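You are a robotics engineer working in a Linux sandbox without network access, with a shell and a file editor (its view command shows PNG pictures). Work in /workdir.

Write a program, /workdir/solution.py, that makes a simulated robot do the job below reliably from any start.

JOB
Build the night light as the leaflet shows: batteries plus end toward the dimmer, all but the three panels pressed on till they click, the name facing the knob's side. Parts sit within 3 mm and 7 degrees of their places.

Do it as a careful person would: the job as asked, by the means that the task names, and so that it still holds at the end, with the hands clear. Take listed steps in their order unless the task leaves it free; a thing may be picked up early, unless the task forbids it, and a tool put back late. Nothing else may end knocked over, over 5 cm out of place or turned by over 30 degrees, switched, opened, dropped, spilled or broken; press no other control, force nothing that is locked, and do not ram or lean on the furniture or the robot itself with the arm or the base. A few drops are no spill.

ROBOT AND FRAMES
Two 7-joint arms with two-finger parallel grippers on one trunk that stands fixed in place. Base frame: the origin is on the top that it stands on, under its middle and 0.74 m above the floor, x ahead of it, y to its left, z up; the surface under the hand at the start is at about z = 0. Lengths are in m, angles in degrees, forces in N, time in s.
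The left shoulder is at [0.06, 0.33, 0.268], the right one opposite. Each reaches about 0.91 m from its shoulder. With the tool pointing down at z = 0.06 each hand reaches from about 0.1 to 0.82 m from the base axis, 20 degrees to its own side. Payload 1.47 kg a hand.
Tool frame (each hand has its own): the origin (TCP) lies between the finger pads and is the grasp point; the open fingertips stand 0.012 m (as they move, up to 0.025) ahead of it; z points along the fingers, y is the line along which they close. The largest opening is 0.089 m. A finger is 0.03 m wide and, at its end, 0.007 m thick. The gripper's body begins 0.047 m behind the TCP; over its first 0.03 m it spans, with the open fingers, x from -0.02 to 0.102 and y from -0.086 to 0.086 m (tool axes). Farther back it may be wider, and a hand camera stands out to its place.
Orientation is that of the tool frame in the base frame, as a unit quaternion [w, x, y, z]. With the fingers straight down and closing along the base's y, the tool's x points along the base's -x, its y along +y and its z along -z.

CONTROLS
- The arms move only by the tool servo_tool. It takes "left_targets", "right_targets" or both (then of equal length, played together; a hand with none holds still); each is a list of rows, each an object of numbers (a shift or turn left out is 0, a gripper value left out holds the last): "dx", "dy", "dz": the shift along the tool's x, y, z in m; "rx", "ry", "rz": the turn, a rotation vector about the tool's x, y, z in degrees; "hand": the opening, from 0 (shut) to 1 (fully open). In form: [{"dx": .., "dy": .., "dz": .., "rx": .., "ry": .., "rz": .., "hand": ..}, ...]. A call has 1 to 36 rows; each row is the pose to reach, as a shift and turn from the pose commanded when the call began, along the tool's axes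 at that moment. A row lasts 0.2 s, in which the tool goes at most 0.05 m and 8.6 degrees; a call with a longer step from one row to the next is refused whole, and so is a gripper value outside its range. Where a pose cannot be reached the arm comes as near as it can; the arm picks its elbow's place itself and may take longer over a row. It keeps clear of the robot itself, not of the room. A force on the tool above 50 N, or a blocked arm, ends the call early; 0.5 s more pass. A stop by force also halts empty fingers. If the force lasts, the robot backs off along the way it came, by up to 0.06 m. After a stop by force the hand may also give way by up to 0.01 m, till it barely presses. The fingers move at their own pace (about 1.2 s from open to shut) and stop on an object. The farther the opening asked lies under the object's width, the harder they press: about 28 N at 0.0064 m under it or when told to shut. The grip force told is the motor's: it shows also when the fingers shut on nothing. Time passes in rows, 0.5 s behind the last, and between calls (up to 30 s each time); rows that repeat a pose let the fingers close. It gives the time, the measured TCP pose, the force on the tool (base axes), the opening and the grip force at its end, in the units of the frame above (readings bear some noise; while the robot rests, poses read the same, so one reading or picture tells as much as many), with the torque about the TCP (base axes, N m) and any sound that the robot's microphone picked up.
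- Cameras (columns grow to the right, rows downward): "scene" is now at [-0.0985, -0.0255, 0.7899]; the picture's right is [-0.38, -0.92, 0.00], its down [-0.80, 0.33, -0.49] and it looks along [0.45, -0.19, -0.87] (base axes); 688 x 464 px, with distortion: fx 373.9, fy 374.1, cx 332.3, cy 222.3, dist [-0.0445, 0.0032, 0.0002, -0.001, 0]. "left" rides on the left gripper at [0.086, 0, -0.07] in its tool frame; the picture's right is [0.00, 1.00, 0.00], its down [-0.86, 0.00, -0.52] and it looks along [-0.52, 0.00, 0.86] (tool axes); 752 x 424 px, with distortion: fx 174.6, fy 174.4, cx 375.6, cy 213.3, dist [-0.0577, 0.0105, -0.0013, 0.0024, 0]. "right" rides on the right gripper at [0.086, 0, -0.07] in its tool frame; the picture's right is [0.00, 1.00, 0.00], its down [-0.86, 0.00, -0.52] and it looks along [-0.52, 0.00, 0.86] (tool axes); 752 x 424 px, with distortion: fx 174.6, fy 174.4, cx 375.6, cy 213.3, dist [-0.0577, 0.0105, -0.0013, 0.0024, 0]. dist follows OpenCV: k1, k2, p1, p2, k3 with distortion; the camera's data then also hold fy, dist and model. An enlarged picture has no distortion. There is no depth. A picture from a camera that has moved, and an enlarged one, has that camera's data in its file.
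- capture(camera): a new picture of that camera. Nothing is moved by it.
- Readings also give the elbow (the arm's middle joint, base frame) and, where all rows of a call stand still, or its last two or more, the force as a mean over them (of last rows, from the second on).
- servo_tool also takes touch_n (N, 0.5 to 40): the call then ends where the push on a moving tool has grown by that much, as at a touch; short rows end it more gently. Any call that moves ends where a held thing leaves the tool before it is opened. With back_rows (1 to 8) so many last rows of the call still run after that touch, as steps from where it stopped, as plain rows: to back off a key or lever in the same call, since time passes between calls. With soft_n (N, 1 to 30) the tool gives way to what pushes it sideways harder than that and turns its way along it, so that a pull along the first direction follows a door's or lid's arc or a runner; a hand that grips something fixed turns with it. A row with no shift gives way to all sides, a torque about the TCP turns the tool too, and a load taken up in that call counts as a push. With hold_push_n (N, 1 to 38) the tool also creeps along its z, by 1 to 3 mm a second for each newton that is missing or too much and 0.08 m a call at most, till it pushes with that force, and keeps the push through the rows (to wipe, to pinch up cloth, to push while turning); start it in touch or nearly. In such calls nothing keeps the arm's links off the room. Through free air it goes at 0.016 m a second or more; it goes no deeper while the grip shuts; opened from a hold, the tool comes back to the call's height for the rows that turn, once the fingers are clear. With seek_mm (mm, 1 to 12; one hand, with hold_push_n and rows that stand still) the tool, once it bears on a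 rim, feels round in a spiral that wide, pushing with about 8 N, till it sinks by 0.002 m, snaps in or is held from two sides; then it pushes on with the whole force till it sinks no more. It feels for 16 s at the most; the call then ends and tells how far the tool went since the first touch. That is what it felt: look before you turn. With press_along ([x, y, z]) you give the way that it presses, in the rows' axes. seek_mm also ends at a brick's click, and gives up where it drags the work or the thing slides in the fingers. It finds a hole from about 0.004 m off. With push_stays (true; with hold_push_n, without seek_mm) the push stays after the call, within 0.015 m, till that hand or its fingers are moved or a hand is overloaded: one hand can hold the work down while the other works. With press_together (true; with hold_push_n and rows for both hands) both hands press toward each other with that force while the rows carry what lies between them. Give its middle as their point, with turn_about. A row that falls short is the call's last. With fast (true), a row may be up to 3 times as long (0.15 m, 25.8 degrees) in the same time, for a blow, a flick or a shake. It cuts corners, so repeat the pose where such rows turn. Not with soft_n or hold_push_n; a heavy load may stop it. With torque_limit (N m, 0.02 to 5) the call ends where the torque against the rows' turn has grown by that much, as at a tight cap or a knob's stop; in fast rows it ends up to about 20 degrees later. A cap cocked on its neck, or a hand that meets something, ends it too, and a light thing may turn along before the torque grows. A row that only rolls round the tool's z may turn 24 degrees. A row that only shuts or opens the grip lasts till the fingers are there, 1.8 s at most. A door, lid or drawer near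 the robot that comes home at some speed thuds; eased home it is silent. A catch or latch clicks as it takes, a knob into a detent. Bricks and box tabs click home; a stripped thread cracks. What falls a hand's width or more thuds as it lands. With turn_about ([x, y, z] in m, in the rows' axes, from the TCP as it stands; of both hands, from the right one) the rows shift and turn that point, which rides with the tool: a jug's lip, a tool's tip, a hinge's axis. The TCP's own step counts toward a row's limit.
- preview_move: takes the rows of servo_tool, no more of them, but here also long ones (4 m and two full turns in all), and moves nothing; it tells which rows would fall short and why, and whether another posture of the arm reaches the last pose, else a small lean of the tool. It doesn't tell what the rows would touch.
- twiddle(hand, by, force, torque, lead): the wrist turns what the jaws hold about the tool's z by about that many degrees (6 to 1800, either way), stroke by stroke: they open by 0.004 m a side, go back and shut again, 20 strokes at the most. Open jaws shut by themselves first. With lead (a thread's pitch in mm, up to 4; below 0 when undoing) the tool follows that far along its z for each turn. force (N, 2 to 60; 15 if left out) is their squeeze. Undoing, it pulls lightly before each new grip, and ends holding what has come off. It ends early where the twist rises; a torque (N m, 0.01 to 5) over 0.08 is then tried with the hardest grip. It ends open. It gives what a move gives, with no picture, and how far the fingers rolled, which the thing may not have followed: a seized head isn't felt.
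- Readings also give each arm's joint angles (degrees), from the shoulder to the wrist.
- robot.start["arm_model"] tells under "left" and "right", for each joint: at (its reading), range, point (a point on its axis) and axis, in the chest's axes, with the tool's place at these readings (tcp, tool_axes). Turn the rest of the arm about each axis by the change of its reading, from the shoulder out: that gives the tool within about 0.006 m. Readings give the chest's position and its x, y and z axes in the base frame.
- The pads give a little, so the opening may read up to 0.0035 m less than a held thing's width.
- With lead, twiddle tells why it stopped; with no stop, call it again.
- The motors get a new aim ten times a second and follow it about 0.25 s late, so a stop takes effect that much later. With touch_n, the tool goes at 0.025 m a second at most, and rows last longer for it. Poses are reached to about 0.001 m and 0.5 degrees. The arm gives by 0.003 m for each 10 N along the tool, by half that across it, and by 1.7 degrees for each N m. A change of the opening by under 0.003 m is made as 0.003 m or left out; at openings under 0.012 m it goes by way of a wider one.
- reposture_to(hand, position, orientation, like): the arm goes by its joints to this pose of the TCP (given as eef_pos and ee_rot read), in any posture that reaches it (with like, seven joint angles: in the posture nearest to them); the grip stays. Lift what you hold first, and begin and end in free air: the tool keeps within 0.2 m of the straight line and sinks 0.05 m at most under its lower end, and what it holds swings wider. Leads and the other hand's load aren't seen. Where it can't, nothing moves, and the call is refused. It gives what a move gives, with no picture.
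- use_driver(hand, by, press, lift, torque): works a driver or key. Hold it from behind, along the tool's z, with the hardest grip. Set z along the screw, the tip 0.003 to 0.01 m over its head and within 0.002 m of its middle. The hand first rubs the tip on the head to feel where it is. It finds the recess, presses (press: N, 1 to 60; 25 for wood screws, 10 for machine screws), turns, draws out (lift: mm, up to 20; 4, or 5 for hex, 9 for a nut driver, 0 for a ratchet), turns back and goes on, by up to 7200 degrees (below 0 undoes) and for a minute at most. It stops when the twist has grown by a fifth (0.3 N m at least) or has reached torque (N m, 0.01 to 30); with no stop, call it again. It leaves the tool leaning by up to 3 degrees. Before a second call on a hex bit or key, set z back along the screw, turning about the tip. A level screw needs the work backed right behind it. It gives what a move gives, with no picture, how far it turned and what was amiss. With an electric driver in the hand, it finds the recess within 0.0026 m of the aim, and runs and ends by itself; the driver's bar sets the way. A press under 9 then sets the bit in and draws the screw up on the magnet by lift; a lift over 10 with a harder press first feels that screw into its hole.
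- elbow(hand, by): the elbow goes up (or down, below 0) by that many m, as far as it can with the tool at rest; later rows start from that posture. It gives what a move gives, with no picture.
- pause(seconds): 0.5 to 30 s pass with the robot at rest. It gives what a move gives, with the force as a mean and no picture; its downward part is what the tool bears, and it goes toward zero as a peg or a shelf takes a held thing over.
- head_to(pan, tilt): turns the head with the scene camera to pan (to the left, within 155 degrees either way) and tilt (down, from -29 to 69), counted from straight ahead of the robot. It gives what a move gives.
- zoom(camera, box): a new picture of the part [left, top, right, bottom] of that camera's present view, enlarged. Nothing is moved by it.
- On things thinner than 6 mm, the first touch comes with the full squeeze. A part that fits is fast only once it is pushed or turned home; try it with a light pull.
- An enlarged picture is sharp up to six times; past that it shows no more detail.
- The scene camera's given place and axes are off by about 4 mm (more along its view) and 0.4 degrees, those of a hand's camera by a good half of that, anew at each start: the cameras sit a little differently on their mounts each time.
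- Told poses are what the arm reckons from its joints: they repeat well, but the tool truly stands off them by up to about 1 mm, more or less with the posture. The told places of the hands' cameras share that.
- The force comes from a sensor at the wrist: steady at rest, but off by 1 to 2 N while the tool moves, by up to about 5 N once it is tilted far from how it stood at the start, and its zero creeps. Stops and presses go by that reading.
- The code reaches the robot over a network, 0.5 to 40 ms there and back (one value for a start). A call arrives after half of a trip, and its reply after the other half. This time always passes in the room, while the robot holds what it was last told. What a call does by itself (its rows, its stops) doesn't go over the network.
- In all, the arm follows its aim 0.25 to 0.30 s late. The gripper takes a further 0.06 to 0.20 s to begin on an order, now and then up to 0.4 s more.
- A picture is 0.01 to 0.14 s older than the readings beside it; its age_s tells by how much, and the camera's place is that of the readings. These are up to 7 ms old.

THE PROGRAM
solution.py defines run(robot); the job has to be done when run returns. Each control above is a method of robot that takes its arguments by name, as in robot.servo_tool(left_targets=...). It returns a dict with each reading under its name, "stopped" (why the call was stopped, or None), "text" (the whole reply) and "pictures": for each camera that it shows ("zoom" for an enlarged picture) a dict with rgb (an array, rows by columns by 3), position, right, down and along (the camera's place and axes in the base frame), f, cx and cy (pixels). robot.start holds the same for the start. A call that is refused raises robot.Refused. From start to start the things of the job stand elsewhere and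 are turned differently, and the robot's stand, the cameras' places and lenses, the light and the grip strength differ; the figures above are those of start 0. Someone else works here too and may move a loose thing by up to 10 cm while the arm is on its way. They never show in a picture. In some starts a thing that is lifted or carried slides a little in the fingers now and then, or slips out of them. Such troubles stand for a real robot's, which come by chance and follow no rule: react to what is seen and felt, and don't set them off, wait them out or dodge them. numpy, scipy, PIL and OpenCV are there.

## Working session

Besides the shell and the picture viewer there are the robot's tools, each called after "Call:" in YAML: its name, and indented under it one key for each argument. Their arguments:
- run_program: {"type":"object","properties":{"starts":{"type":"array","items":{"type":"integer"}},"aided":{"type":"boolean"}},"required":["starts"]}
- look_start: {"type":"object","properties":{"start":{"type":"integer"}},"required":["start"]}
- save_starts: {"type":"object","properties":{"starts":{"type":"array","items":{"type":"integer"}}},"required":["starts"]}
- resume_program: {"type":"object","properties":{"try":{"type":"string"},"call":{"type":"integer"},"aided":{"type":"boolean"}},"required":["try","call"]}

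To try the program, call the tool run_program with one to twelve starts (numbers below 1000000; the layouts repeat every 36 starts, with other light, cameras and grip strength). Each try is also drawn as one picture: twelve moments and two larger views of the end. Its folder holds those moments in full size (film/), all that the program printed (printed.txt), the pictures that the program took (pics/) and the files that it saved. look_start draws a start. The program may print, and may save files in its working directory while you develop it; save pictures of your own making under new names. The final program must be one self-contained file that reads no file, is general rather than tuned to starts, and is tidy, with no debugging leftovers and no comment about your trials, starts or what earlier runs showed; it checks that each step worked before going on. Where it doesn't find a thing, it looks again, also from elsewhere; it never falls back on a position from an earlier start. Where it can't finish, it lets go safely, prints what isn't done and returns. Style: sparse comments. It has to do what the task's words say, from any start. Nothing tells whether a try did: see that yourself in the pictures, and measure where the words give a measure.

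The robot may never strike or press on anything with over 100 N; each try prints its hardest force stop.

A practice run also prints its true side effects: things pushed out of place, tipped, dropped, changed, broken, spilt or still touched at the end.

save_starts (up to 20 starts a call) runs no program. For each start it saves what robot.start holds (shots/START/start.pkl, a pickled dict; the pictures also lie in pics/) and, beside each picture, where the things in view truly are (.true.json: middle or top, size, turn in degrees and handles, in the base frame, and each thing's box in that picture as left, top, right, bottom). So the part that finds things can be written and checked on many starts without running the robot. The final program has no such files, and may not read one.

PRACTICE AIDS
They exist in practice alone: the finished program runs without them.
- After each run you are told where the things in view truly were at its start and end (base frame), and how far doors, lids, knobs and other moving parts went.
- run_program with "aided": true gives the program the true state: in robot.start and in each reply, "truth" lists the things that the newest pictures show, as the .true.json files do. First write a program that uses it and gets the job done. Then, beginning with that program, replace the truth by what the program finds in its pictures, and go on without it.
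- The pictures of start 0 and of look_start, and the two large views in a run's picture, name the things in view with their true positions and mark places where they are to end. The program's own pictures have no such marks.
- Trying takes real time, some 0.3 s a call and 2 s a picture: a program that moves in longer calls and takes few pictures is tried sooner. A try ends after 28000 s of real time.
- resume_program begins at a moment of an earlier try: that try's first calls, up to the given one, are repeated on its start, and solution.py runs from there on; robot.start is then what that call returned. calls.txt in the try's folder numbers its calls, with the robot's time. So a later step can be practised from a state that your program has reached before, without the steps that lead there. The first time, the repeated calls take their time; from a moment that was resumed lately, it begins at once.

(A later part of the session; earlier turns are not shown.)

```bash
cd /workdir && cat src/k_job.py
```

```text
# ---------------------------------------------------------------- the job

GIVE = 0.5 * MM
# Where a hand may look from: x, y toward its own side, and the way that its camera faces.
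VANTAGES = ((0.3, 0.56, 180), (0.3, 0.08, 180), (0.3, 0.4, 0), (0.28, 0.05, 0), (0.36, 0.3, 180))
# In mm along and across the base: where a part is tried, one after the other.
NUDGES = sorted(itertools.product(1.2 * np.arange(-4, 5), (0, -0.8, 0.8, -1.6, 1.6)), key=lambda xy: abs(xy[0]) + 1.2 * abs(xy[1]) ** 2)


class Job:
    def __init__(self, robot):
        self.body = Body(robot)
        self.room, self.eyes = self.body.room, Eyes(self.body)
        self.finder, self.planner = Finder(self.eyes), Planner(self.room)
        self.hand = self.column = self.grasp = self.origin = None
        self.clicks = self.tries = self.misses = 0

    # ---- getting about

    def park(self, hand, *also):
        balls = np.vstack([self.room.standing(other(hand)), *also])
        self.body.travel(hand, self.room.rest_for(hand, balls)[0])

    def go(self, column):
        """Takes a hand to the top of its column, with the other arm out of the way."""
        hand, partner = column.hand, other(column.hand)
        if not self.room.load[hand]:
            self.body.grip(hand, min(column.opening, self.room.opening[hand]))
        rest, gap = self.room.rest_for(partner, np.vstack([column.balls, self.room.standing(hand)]))
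        if gap < LEAST_ROOM or self.room.way(partner, rest) is None:
            rest = self.room.rest_for(partner, column.balls)[0]
            self.park(hand, self.room.swept(partner, rest, self.room.opening[partner], self.room.load[partner]))
        self.body.travel(partner, rest)
        self.body.travel(hand, column.posture)
        self.column = column

    def guarded(self, hand, target):
        if self.body.slide(hand, target, touch=7):
            raise Trouble(f"the {hand} hand met something")

    def step_aside(self, hand, name, reaches=(0.085, 0.06), low=0.0):
        """Moves sideways for a better view of a thing, where the hand can also go lower; returns the step and that depth."""
        tool, points = self.body.tool[hand], apply(self.room.poses[name], balls_round(name)[:, :3])
        options = [(self.eyes.sight(hand, tool, points) / 2 - 0.2, np.zeros(3), 0.0)]
        for depth, reach, yaw in itertools.product({low, low / 2, 0.0}, reaches, range(0, 360, 45)):
            step = reach * turn("z", yaw) @ unit(tool[:3, 1] * (1, 1, 0))
            stops = [frame(step) @ tool, frame(step - depth * UP) @ tool]
            sight, gap = min(self.eyes.sight(hand, stop, points) for stop in stops), self.room.straight(hand, *stops)
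            cost = 0.2 * np.sin(np.radians(yaw)) ** 2 + 3 * abs(reach - reaches[0]) + 3 * (low - depth)
            options.append(gap > LEAST_ROOM and (min(sight, 0.7) + 2 * min(gap, ENOUGH_ROOM) - cost, step, depth))
        _, step, depth = best_of(options)
        if step.any():
            self.guarded(hand, frame(step) @ tool)
        return step, depth

    def rise(self, hand):
        """Straight up to the travel height, and clear of what stands near."""
        balls = self.room.standing(hand)[len(self.room.arms[hand].ball_link):]
        height = self.room.travel_height(self.body.tool[hand][:3, 3]) - np.min(balls[:, 2] - balls[:, 3])
        if height > 0.008:
            self.body.nudge(hand, height * UP)

    def bear_down(self, hand, aim, force, depth, till_click=False):
        """Lowers the tool in steps, by depth at most, till it pushes with force, and eases off again.
        Returns how far over aim it got, or None if it met nothing."""
        start, zero, clicks = self.body.tool[hand][2, 3], self.body.force[hand], self.body.clicks
        # The arm gives askew, so a straight push has to be aimed a little toward its shoulder.
        inward = unit((self.room.arms[hand].shoulder - self.body.tool[hand][:3, 3]) * (1, 1, 0))
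        foot = self.room.load[hand][1][:, 3] if self.room.load[hand] else (0, 0, 0, 1)
        strain, felt = np.zeros(3), np.zeros(3)
        for _ in range(50):
            if felt[2] < 2:
                step, strain = -2.2 * MM * UP, np.zeros(3)
            else:
                step = min(force + 1.5 - felt[2], 7) * GIVE * (0.4 * inward - UP)
            if np.linalg.norm(felt) < 1.3:
                step[:2] += 0.7 * (aim - self.body.tool[hand])[:2] @ foot
            elif np.linalg.norm(felt[:2]) > 1.2:
                step[:2] += GIVE / 2 * felt[:2]
            self.body.nudge(hand, step)
            strain, felt = strain + step, self.body.force[hand] - zero
            log('     down', np.round((self.body.tool[hand] - aim)[:3, 3] @ levelled(aim, 0)[:3, :3] * 1e3, 1), np.round(felt @ levelled(aim, 0)[:3, :3], 1), self.body.clicks, level=1.5)
            if felt[2] >= force or start - self.body.tool[hand][2, 3] > depth or till_click and self.body.clicks > clicks:
                break
        height = self.body.tool[hand][2, 3] - aim[2, 3]
        log('   rests at', round(height * 1e3, 1), round(felt[2], 1))
        if felt[2] > 2:
            self.body.nudge(hand, -strain * min(1, felt[2] * GIVE / -strain[2]), step=0.006)
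        return height if felt[2] > 2 else None

    # ---- finding

    def survey(self):
        views = [self.eyes.view(camera, picture) for camera, picture in self.eyes.lens.items()]
        self.room.poses["table"] = find_table(views)
        self.room.poses["leaflet"] = candidates(views, "leaflet", (0.25, 0.85, -0.6, 0.6), yaws=range(-150, -25, 2))[0][1]
        self.finder.missing.update(THINGS)

    def search(self, needed):
        """Looks for what is missing with the scene camera, then with the hands' cameras."""
        free = [hand for hand in HANDS if not self.room.load[hand]]
        for hand in HANDS:
            self.park(hand)
        for hand in free:
            self.body.grip(hand, FULL_OPENING)
            if hand not in self.eyes.calibrated:
                self.eyes.calibrate(hand)
        self.finder.take_stock(self.eyes.overview())
        for (x, y, yaw), hand in itertools.product(VANTAGES, reversed(free)):
            if not self.finder.missing & {"base", *ORDER}:
                break
            tool = pointing_down((x, y * np.sign(self.room.arms[hand].shoulder[1]), 0.27), yaw)
            column = self.room.column(hand, tool, 0, FULL_OPENING)
            if column:
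                self.go(column)
                ground = apply(tool, list(itertools.product((-0.25, 0.12), (-0.25, 0.25), [0.27])))
                self.finder.take_stock([self.eyes.zoom_on(hand, ground)])
        for name in self.finder.missing & {*ORDER}:
            self.finder.lose(name)
        if self.finder.missing & needed:
            raise Trouble(f"the {min(self.finder.missing & needed)} is not found")

    def look_round(self, middle, reach, height):
        """Views of a place from up to three sides."""
        views = []
        for side in (0, 120, 240):
            hands = sorted(HANDS, key=lambda hand: hand != (self.column and self.column.hand))
            tools = [pointing_down(middle + turn("z", yaw) @ (-back, 0, height), yaw)
                     for back in (0.05, 0.14) for yaw in (side, side + 35, side - 35)]
            columns = (self.room.column(hand, tool, 0, FULL_OPENING) for hand in hands for tool in tools)
            column = next(filter(None, columns), None)
            if column:
                self.go(column)
                self.body.grip(column.hand, FULL_OPENING)
                views.append(self.eyes.zoom_on(column.hand, middle + np.vstack([np.eye(3), -np.eye(3)]) * (reach, reach, 0.06)))
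        return views

    def examine(self, name):
        """Finds out how an upset part lies. A panel may turn out to be in its slot."""
        middle = middle_of(name, self.room.poses[name])
        height = max(self.room.travel_height(middle) + 0.025, 0.21 if name in PLAIN else 0.17)
        views = self.look_round(middle * (1, 1, 0) + 0.02 * UP, 0.1 + BULK[name][0][1].max(), height)
        if not views:
            self.finder.miss(name)
        self.finder.make_out(views, name)
        if name in PANELS and name not in self.finder.upset:
            seats = [self.room.seat(name) @ flat(0, 0, 0, yaw) for yaw in (0, 180)[:1 + (name != "name")]]
            if any(np.all(np.less(gap_between(seat, self.room.poses[name]), (2 * MM, 4))) for seat in seats):
                self.room.built.append(name)
                self.room.done.append(name)

    # ---- handling

    def holds(self):
        return max(self.grasp.width - 4 * MM, 1.5 * MM) < self.room.opening[self.hand] < self.grasp.width + 2.5 * MM

    def held(self):
        """The grasp as it is now."""
        return self.grasp._replace(pose=inv(self.room.load[self.hand][1]))

    def shove(self, name):
        """Drags a part that can't be taken into the open, under the shut fingertips."""
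        pose = self.room.poses[name]
        way = not holder_of(name, pose) and not self.room.is_seated(name, pose) and self.planner.to_shove(name)
        if not way:
            raise Trouble(f"no hand can take the {name}")
        column, aim, step = way
        log('plan', name, 'shove', 0, step, round(lean_of(aim)))
        self.go(column)
        self.body.grip(column.hand, 0)
        self.finder.upset.add(name)
        self.guarded(column.hand, raised(aim, 0.016))
        self.bear_down(column.hand, aim, 2, 0.024)
        self.body.nudge(column.hand, -4 * GIVE * UP)
        self.body.nudge(column.hand, step, step=0.005, touch=12)
        self.room.poses[name] = frame(step) @ pose
        self.rise(column.hand)

    def pick(self, name):
        plan = self.misses < 3 and self.planner.to_fetch(name)
        if not plan and any(self.room.barred.values()):
            self.room.barred = {hand: [] for hand in HANDS}
            plan = self.misses < 3 and self.planner.to_fetch(name)
        if not plan:
            self.misses = 0
            return self.shove(name)
        hand, grasp, poses = plan.column.hand, plan.grasp, self.room.poses
        log('plan', name, hand, round(plan.merit * 1e3, 1), grasp.pose[:3, 3] * 1e3, round(lean_of(grasp.pose)))
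        self.hand, self.grasp, self.misses = hand, grasp, self.misses + 1
        self.go(plan.column)
        if hand not in self.eyes.calibrated:
            self.body.grip(hand, FULL_OPENING)
            self.eyes.calibrate(hand)
        self.body.grip(hand, grasp.entry)
        if name in GAUGED or not stands(name, poses[name]):
            self.step_aside(hand, name)
        views = [self.finder.spot(hand, name)]
        pose = self.room.poses[name]
        self.guarded(hand, raised(pose @ grasp.pose, self.room.climb(name, pose)))
        tips = np.min(apply(pose @ grasp.pose, finger_balls(grasp.entry)[:, :3])[:, 2]) - 0.004
        self.guarded(hand, raised(pose @ grasp.pose, corners_of(name, pose)[:, 2].max() + 0.018 - tips))
        views.append(self.eyes.zoom_on(hand, corners_of(name, pose, 0.008)))
        self.finder.measure_lying(views, name)
        report('near', self, name)
        pose = self.room.poses[name]
        for back in (0.012 + 0.035 * abs((pose @ grasp.pose)[2, 1]), 0.003, 0.0):
            self.guarded(hand, pose @ grasp.pose @ frame((0, 0, -back)))
        self.body.grip(hand, 0)
        log('   grip', self.room.opening[hand])
        if not self.holds():
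            self.body.grip(hand, grasp.entry)
            raise Trouble(f"the fingers missed the {name}")
        slack = untwist(inv(self.body.tool[hand]) @ pose @ grasp.pose) * (1, 0, 1, 0, 1, 0)
        self.room.load[hand] = name, twist(slack) @ inv(grasp.pose)
        self.origin, self.tries, self.misses = self.room.poses.pop(name), 0, 0
        self.body.nudge(hand, 0.016 * UP, step=0.008)
        self.rise(hand)

    def let_go(self, pose):
        hand = self.hand
        self.room.poses[self.room.load[hand][0]], self.room.load[hand] = pose, None
        self.body.grip(hand, self.grasp.release)
        self.body.shift(hand, frame((0, 0, -0.012)), step=0.006)

    def to_put(self, place):
        return self.planner.to_put(self.room.load[self.hand][0], self.hand, self.held(), place)

    def set_down(self, places):
        """Sets the part on the first of places that it can be brought to."""
        name, hand = self.room.load[self.hand][0], self.hand
        place = next(filter(self.to_put, places), None)
        if place is None:
            raise Trouble(f"the {name} can be set down nowhere")
        put = self.to_put(place)
        log('set down', name, stage_of(name, place), place[:3, 3].round(3))
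        target = place @ put.twin @ self.held().pose
        self.go(put.column)
        self.guarded(hand, raised(target, 0.016))
        self.bear_down(hand, target, 3, 0.024)
        self.let_go(settled(name, place @ put.twin))
        self.rise(hand)

    def look_close(self, name):
        hand, anchor, seat = self.hand, self.room.anchor, self.room.seat(name)
        points = np.vstack([corners_of(anchor, self.room.poses[anchor], 0.004),
                            corners_of(name, self.body.tool[hand] @ self.room.load[hand][1], 0.004)])
        reach = 0.1 if name in ("cover", "strip") else 0.055
        view = self.eyes.zoom_on(hand, apply(seat, np.clip(apply(inv(seat), points), (-reach, -1, -1), (reach, 1, 1))))
        self.finder.measure_load(hand, view)
        self.finder.measure_anchor(view, 1.5, 0.3)
        report('close', self, anchor)

    def gauge(self, name, target):
        """Feels how low the part hangs in the fingers by setting it on the cover beside its seat."""
        hand, seat = self.hand, self.room.seat(name)
        spots = [(-30, 0, -1), (0, 24, -1), (19, 0, -1)] if name == "knob" else [(0, 8, 12), (0, -8, 12)]
        aim = max((frame(seat[:3, :3] @ spot * MM) @ target for spot in spots), key=lambda aim: min(self.room.gap_at(hand, aim), 0.008))
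        self.guarded(hand, raised(aim, 0.018))
        lower = self.bear_down(hand, aim, 2.5, 0.024)
        if lower is None:
            raise Trouble(f"the {name} has not met the cover")
        tool = self.body.tool[hand]
        self.room.load[hand] = name, inv(tool) @ raised(tool @ self.room.load[hand][1], -lower)
        self.body.nudge(hand, 0.014 * UP)

    def insert(self, name, target, over, nudges):
        """Lowers the part from so far over its seat, trying round about where it meets a rim. True if it went in."""
        hand, part, self.clicks = self.hand, HANDLING[name], self.body.clicks
        for nudge in nudges:
            aim = frame(self.room.seat(name)[:3, :2] @ nudge * MM) @ target
            self.guarded(hand, raised(aim, over))
            height = self.bear_down(hand, aim, 6, over + 0.004)
            if height is None:
                break
            if height < part.rests * MM or self.body.clicks > self.clicks:
                return True
            over = max(height, part.meets * MM) + 0.005
            self.body.nudge(hand, (over + 0.003 - height) * UP)
        return False

    def place(self, name):
        """One try at bringing the held part into its seat."""
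        hand, part = self.hand, HANDLING[name]
        if self.grasp.final:
            self.finder.measure_load(hand)
        put = self.to_put(self.room.seat(name))
        if not put or self.tries >= 2 and name not in PANELS:
            return self.set_down(self.planner.stopovers(name, self.origin, self.to_put))

        def target(height=0.0):
            return raised(self.room.seat(name) @ put.twin @ self.held().pose, height)

        self.go(put.column)
        step, near = np.zeros(3), (part.meets + 24) * MM
        if name == "cover":
            step, depth = self.step_aside(hand, "base", (0.105, 0.085, 0.13), TRAVEL_HEIGHT - 0.064)
            near = self.room.climb(name, self.room.seat(name)) - depth
        self.finder.measure_anchor(self.finder.spot(hand, self.room.anchor), 2, 1)
        self.tries += 1
        self.guarded(hand, frame(step) @ target(near))
        self.look_close(name)
        if not self.holds():
            raise Trouble(f"the {name} has left the fingers")
        if name in GAUGED:
            self.gauge(name, target())
        over = near if name == "cover" else (part.meets + 11) * MM
        if not self.insert(name, target(), over, NUDGES[:33 if name in PANELS and self.tries > 1 else 11]):
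            raise Trouble(f"the {name} has not gone in")
        self.let_go(self.room.seat(name) @ put.twin)
        if name != "name" or put.twin[1, 1] > 0:
            self.room.built.append(name)
        self.tries = 0
        self.rise(hand)

    def press(self, name):
        """Presses the part home with the shut fingertips."""
        plan, rests = self.planner.to_press(name), HANDLING[name].rests * MM
        if not plan:
            raise Trouble(f"no hand reaches the {name} to press it")
        hand = plan.column.hand
        self.go(plan.column)
        self.finder.confirm(hand, [name])
        self.body.grip(hand, 0)
        aim = self.room.seat(name) @ plan.grasp.pose
        for height in (0.012, 0.003):
            self.guarded(hand, raised(aim, rests + height))
        height = self.bear_down(hand, aim, 46, rests + 0.0065, till_click=True)
        self.body.nudge(hand, 0.01 * UP)
        self.rise(hand)
        self.tries += 1
        if self.body.clicks == self.clicks:
            if self.tries < 2:
                raise Trouble(f"the {name} has not clicked")
            if height is None or height > 2 * MM:
                self.finder.take_back(name)
                raise Trouble(f"the {name} sits askew")
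            print(f"The {name} is pressed fully down, but no click was heard.")

    def advance(self, name):
        """Takes the next step with this part."""
        needed = {self.room.anchor, name}
        if self.finder.missing & needed:
            self.search(needed)
        elif any(self.room.load.values()):
            self.place(name)
        elif name in self.finder.upset:
            self.examine(name)
        elif name not in self.room.built:
            self.pick(name)
        else:
            if name in PANELS:
                self.step_aside(self.hand, name)
                self.finder.confirm(self.hand, [part for part in self.room.built if part in PANELS])
            elif self.body.clicks == self.clicks:
                self.press(name)
            self.room.done.append(name)

    def recover(self):
        """Takes the hands up. A load that is gone is first looked for under the place where it left the fingers."""
        self.body.call("pause", seconds=1.5)
        if any(self.room.load.values()) and not self.holds():
            (name, load), self.room.load[self.hand] = self.room.load[self.hand], None
            self.room.poses[name] = levelled(frame(middle_of(name, self.body.tool[self.hand] @ load)), 0)
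            self.finder.upset.add(name)
        for hand in HANDS:
            with contextlib.suppress(Trouble):
                self.rise(hand)

    def give_up(self):
        """Sets down what is held: on a free place, else where it came from, else where the hand is."""
        for _ in range(3):
            if not any(self.room.load.values()):
                return
            name, load = self.room.load[self.hand]
            try:
                places = [self.planner.free_places(name, stage) for stage in (0, stage_of(name, self.origin))]
                self.set_down(itertools.chain(*places, [self.origin]))
            except Trouble:
                self.recover()
        if any(self.room.load.values()):
            self.body.nudge(self.hand, -self.body.tool[self.hand][2, 3] * UP, step=0.005, touch=4)
            self.let_go(self.body.tool[self.hand] @ load)
            self.rise(self.hand)

    def rethink(self, name):
        """Has the work looked for afresh, and the last posture avoided."""
        self.finder.missing.update({name} & set(self.room.poses) - set(self.room.built), [self.room.anchor])
        if self.column:
            self.room.barred[self.column.hand].append(self.column.posture)

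    def fit_in(self, name):
        troubles, self.misses = [], 0
        for _ in range(60):
            empty = not any(self.room.load.values())
            try:
                self.advance(name)
                if name in self.room.done:
                    return True
                if empty and any(self.room.load.values()):
                    troubles = []
            except (Trouble, ArithmeticError, LookupError, ValueError, cv2.error) as trouble:
                troubles.append(str(trouble))
                print(f"Trouble: {trouble}.")
                self.recover()
                if troubles.count(str(trouble)) >= 5:
                    break
                if troubles.count(str(trouble)) >= 2:
                    self.rethink(name)
        self.give_up()
        return False

    def build(self):
        self.survey()
        for name in ORDER + 2 * PANELS:
            if name not in self.room.done and not self.fit_in(name) and name not in PANELS:
                return


def run(robot):
    job = Job(robot)
    try:
        job.build()
    finally:
        with contextlib.suppress(Trouble):
            job.give_up()
        for hand in HANDS * 2:
            with contextlib.suppress(Trouble):
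                job.park(hand)
        undone = [name for name in ORDER if name not in job.room.done]
        print(f"Not done: {', '.join(undone)}." if undone else "The night light is built.")
```

```bash
cd /workdir && cat exp/dbg.py exp/drop.py exp/mode_panels.py exp/mode_all.py exp/mode_collect2.py; cat dev/build.py; cp -r src /tmp/src_029
```

```text
import pickle, time
np.set_printoptions(precision=2, suppress=True, linewidth=170)
LEVEL = 2
LOG = open('log.txt', 'w'); _print = print
def print(*a):
    _print(*a); log('PRINT', *a)
NAMES={'night light base':'base','wooden cover':'cover','white light strip':'strip','dimmer knob':'knob','pink star panel':'star','yellow moon panel':'moon','blue name panel':'name','panel stand':'stand','battery board':'board','leaflet':'leaflet'}
DBG = dict(calls=0, truth={}, pics=0, t=0)
def log(*a, level=1):
    if level <= LEVEL: _print(f"[{DBG['calls']}/{DBG['pics']}]", *a, flush=True, file=LOG)
_call = Body.call
def call(self, control, **kw):
    DBG['calls'] += 1
    try: r = _call(self, control, **kw)
    except Trouble as t:
        log('REFUSED', control, kw.get('hand'), np.round(kw.get('like', 0)), {h: np.degrees(q).round() for h, q in self.room.posture.items()}, t); raise
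    if r.get('heard'): log('HEARD', r['heard'])
    if r.get('stopped'): log('STOPPED', control, r['stopped'][:75], {h: self.tool[h][:3, 3].round(3) for h in HANDS if self.room.load[h]}, level=1)
    if control in ('zoom', 'capture'):
        DBG['pics'] += 1
        if 'truth' in r: DBG['truth'] = r['truth']
    return r
Body.call = call
_view = Eyes.view
def view(self, camera, picture, fingers=False):
    v = _view(self, camera, picture, fingers)
    pickle.dump(dict(jpg=cv2.imencode('.png', np.uint8(v.rgb))[1], pose=v.pose, focal=v.focal, centre=v.centre, clear=np.packbits(v.clear > .5), camera=camera, tool=dict(self.body.tool), poses=dict(self.room.poses), load=dict(self.room.load), built=list(self.room.built), done=list(self.room.done), opening=dict(self.room.opening), posture=dict(self.room.posture), truth=DBG['truth']), open(f"v{DBG['pics']}.pkl", 'wb'))
    return v
Eyes.view = view
_advance = Job.advance
def advance(self, name):
    try: _advance(self, name)
    except Trouble: raise
    except Exception:
        import traceback; log('PRINT EXC', traceback.format_exc()[-700:]); raise
Job.advance = advance
HALF = {'base': 0, 'cover': 18, 'strip': 6.8, 'knob': 8.5, 'star': 41, 'moon': 41, 'name': 55, **dict.fromkeys(CELLS, 7), 'stand': 8.5, 'board': 4.5}
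def report(tag, who, name, hand=None):
    room, body = who.room, who.body
    pose = body.tool[hand] @ room.load[hand][1] if hand else room.poses[name]
    T = [t for t in DBG['truth'] if NAMES.get(t['name'], CELLS[0] if t['name'] == 'battery' else None) == (CELLS[0] if name in CELLS else name)]
    line = f'  {tag} {name} {np.round(pose[:3, 3] * 1e3, 1)} {yaw_of(pose):.1f}'
    if T and tag not in ('aimed', 'released'):
        mid = apply(pose, [0, 0, HALF[name] * MM]); t = min(T, key=lambda t: np.linalg.norm(t['centre'] - mid))
        line += f" err {np.round((mid - t['centre']) @ levelled(pose, 0)[:3, :3] * 1e3, 1)[:2 if name == 'base' else 3]} {wrap(yaw_of(pose) - t['yaw']):.1f} tilt {t.get('tilt')}"
    log(line, level=1 if T or tag == 'stock' else 2)


# debug: lets parts fall once
RNG = np.random.default_rng()
def arm_drops(names, lift=0.55):
    DBG['drops'] = {n: 'lift' if RNG.random() < lift else 'travel' for n in names}
def _drop(body, hand):
    name = body.room.load[hand][0]; DBG['drops'].pop(name)
    log('DROP', name, body.tool[hand][:3, 3].round(3), round(lean_of(body.tool[hand])))
    body.grip(hand, body.room.opening[hand] + 0.005); body.call('pause', seconds=0.5); body.grip(hand, 0)
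    raise Trouble('left the tool')
_rise = Job.rise
def rise(self, hand):
    load = self.room.load[hand]
    if load and DBG.get('drops', {}).get(load[0]) == 'lift':
        self.body.nudge(hand, RNG.uniform(0.01, 0.11) * UP); _drop(self.body, hand)
    _rise(self, hand)
Job.rise = rise
_travel = Body.travel
def travel(self, hand, goal):
    load = self.room.load[hand]
    if load and DBG.get('drops', {}).get(load[0]) == 'travel':
        way = self.room.way(hand, goal)
        if way:
            nodes = [self.room.posture[hand], *way]; u = RNG.uniform(0.1, len(way)); i = int(u)
            for q in [*nodes[1:i + 1], nodes[i] + (u - i) * (nodes[i + 1] - nodes[i])]:
                for p in np.linspace(self.room.posture[hand], q, int(np.abs(q - self.room.posture[hand])[:6].max()) + 2)[1:]:
                    tool = self.room.arms[hand].tool_at(p)[0]; x, y, z, w = Rotation.from_matrix(tool[:3, :3]).as_quat().tolist()
                    self.call("reposture_to", hand=hand, position=tool[:3, 3].tolist(), orientation=[w, x, y, z], like=np.degrees(p).tolist())
            _drop(self, hand)
    _travel(self, hand, goal)
Body.travel = travel
_print = lambda *a, _p=_print, **k: _p(*a, **k) if k or not str(a[0]).startswith('Trouble') else None
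ORDER = ("cover", "knob", *PANELS)
arm_drops(["knob", *PANELS])
def build(self):
    self.survey()
    for name in ORDER:
        if not self.fit_in(name) and name == 'cover': return
Job.build = build
arm_drops([n for n in ORDER if RNG.random() < 0.6], 0.6)
def look_wide(self, middle):
    views = []
    for side in (0, 120, 240):
        hands = sorted(HANDS, key=lambda hand: hand != (self.column and self.column.hand))
        tools = [pointing_down(middle + turn("z", yaw) @ (-back, 0, 0.17), yaw) for back in (0.05, 0.14) for yaw in (side, side + 35, side - 35)]
        column = next(filter(None, (self.room.column(hand, tool, 0, FULL_OPENING) for hand in hands for tool in tools)), None)
        if column:
            self.go(column); self.body.grip(column.hand, FULL_OPENING)
            views.append(self.eyes.zoom_on(column.hand, middle + np.vstack([np.eye(3), -np.eye(3)]) * (0.19, 0.19, 0.06)))
    return views
def build(self):
    self.survey(); self.search({'base'}); R = self.room
    for name in ("strip", "cover"):
        try:
            self.pick(name); hand = self.hand
            for k in range(200):
                a, b = self.origin[:3, 3], R.poses['base'][:3, 3]
                p = a + (b - a) * RNG.choice([0, 0, .5, 1]) + RNG.normal(size=3) * .02; p[2] = RNG.uniform(.15, .17)
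                tool = pointing_down(p, RNG.uniform(0, 360)) @ frame(rotation=turn('x', RNG.choice([-1, 1]) * RNG.uniform(55, 85)))
                q = R.arms[hand].postures(tool)
                if not len(q): continue
                q = q[np.argsort(awkwardness(q))[:3]]; g = R.gaps_aloft(hand, q) if k > 400 else R.clearance(hand, q, R.opening[hand], R.load[hand], floor=.05)
                if g.max() > .01 and awkwardness(q)[g.argmax()] < 3:
                    up = R.posture_near(hand, raised(tool, .06), q[g.argmax()])
                    if up is not None and R.way(hand, up): break
            self.body.travel(hand, up); self.body.nudge(hand, -.06 * UP)
            self.body.grip(hand, self.grasp.width + .02); self.body.shift(hand, frame((0, 0, .0)), step=.01)
            self.body.call('servo_tool', **{f'{hand}_targets': [dict(dz=-.07), dict(dz=-.07)]}, fast=True)
        except Trouble as t: log('PRINT', t)
        R.load = dict.fromkeys(HANDS); R.poses.pop(name, None)
        try:
            self.body.call('pause', seconds=1.5); self.body.nudge(self.hand, .06 * UP)
            for h in HANDS: self.park(h)
            self.eyes.overview(); n0 = DBG['pics']
            T = [t for t in self.body.call('capture', camera='scene')['truth'] if NAMES.get(t['name']) == name]
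            if T:
                mid = np.r_[T[0]['centre'][:2], 0.02] + np.r_[RNG.normal(size=2) * 0.03, 0]
                V = look_wide(self, mid)
                log('CASE', name, n0, DBG['pics'], len(V), mid.round(4).tolist(), T[0])
                R.poses[name] = flat(*T[0]['centre'][:2], 0, T[0]['yaw'])
        except Trouble as t: log('PRINT', t)
Job.build = build
def run(robot): Job(robot).build()
import sys,glob
files=sorted(glob.glob('/workdir/src/*.py'))+sys.argv[1:]
open('/workdir/solution.py','w').write(''.join(open(f).read() for f in files))
```

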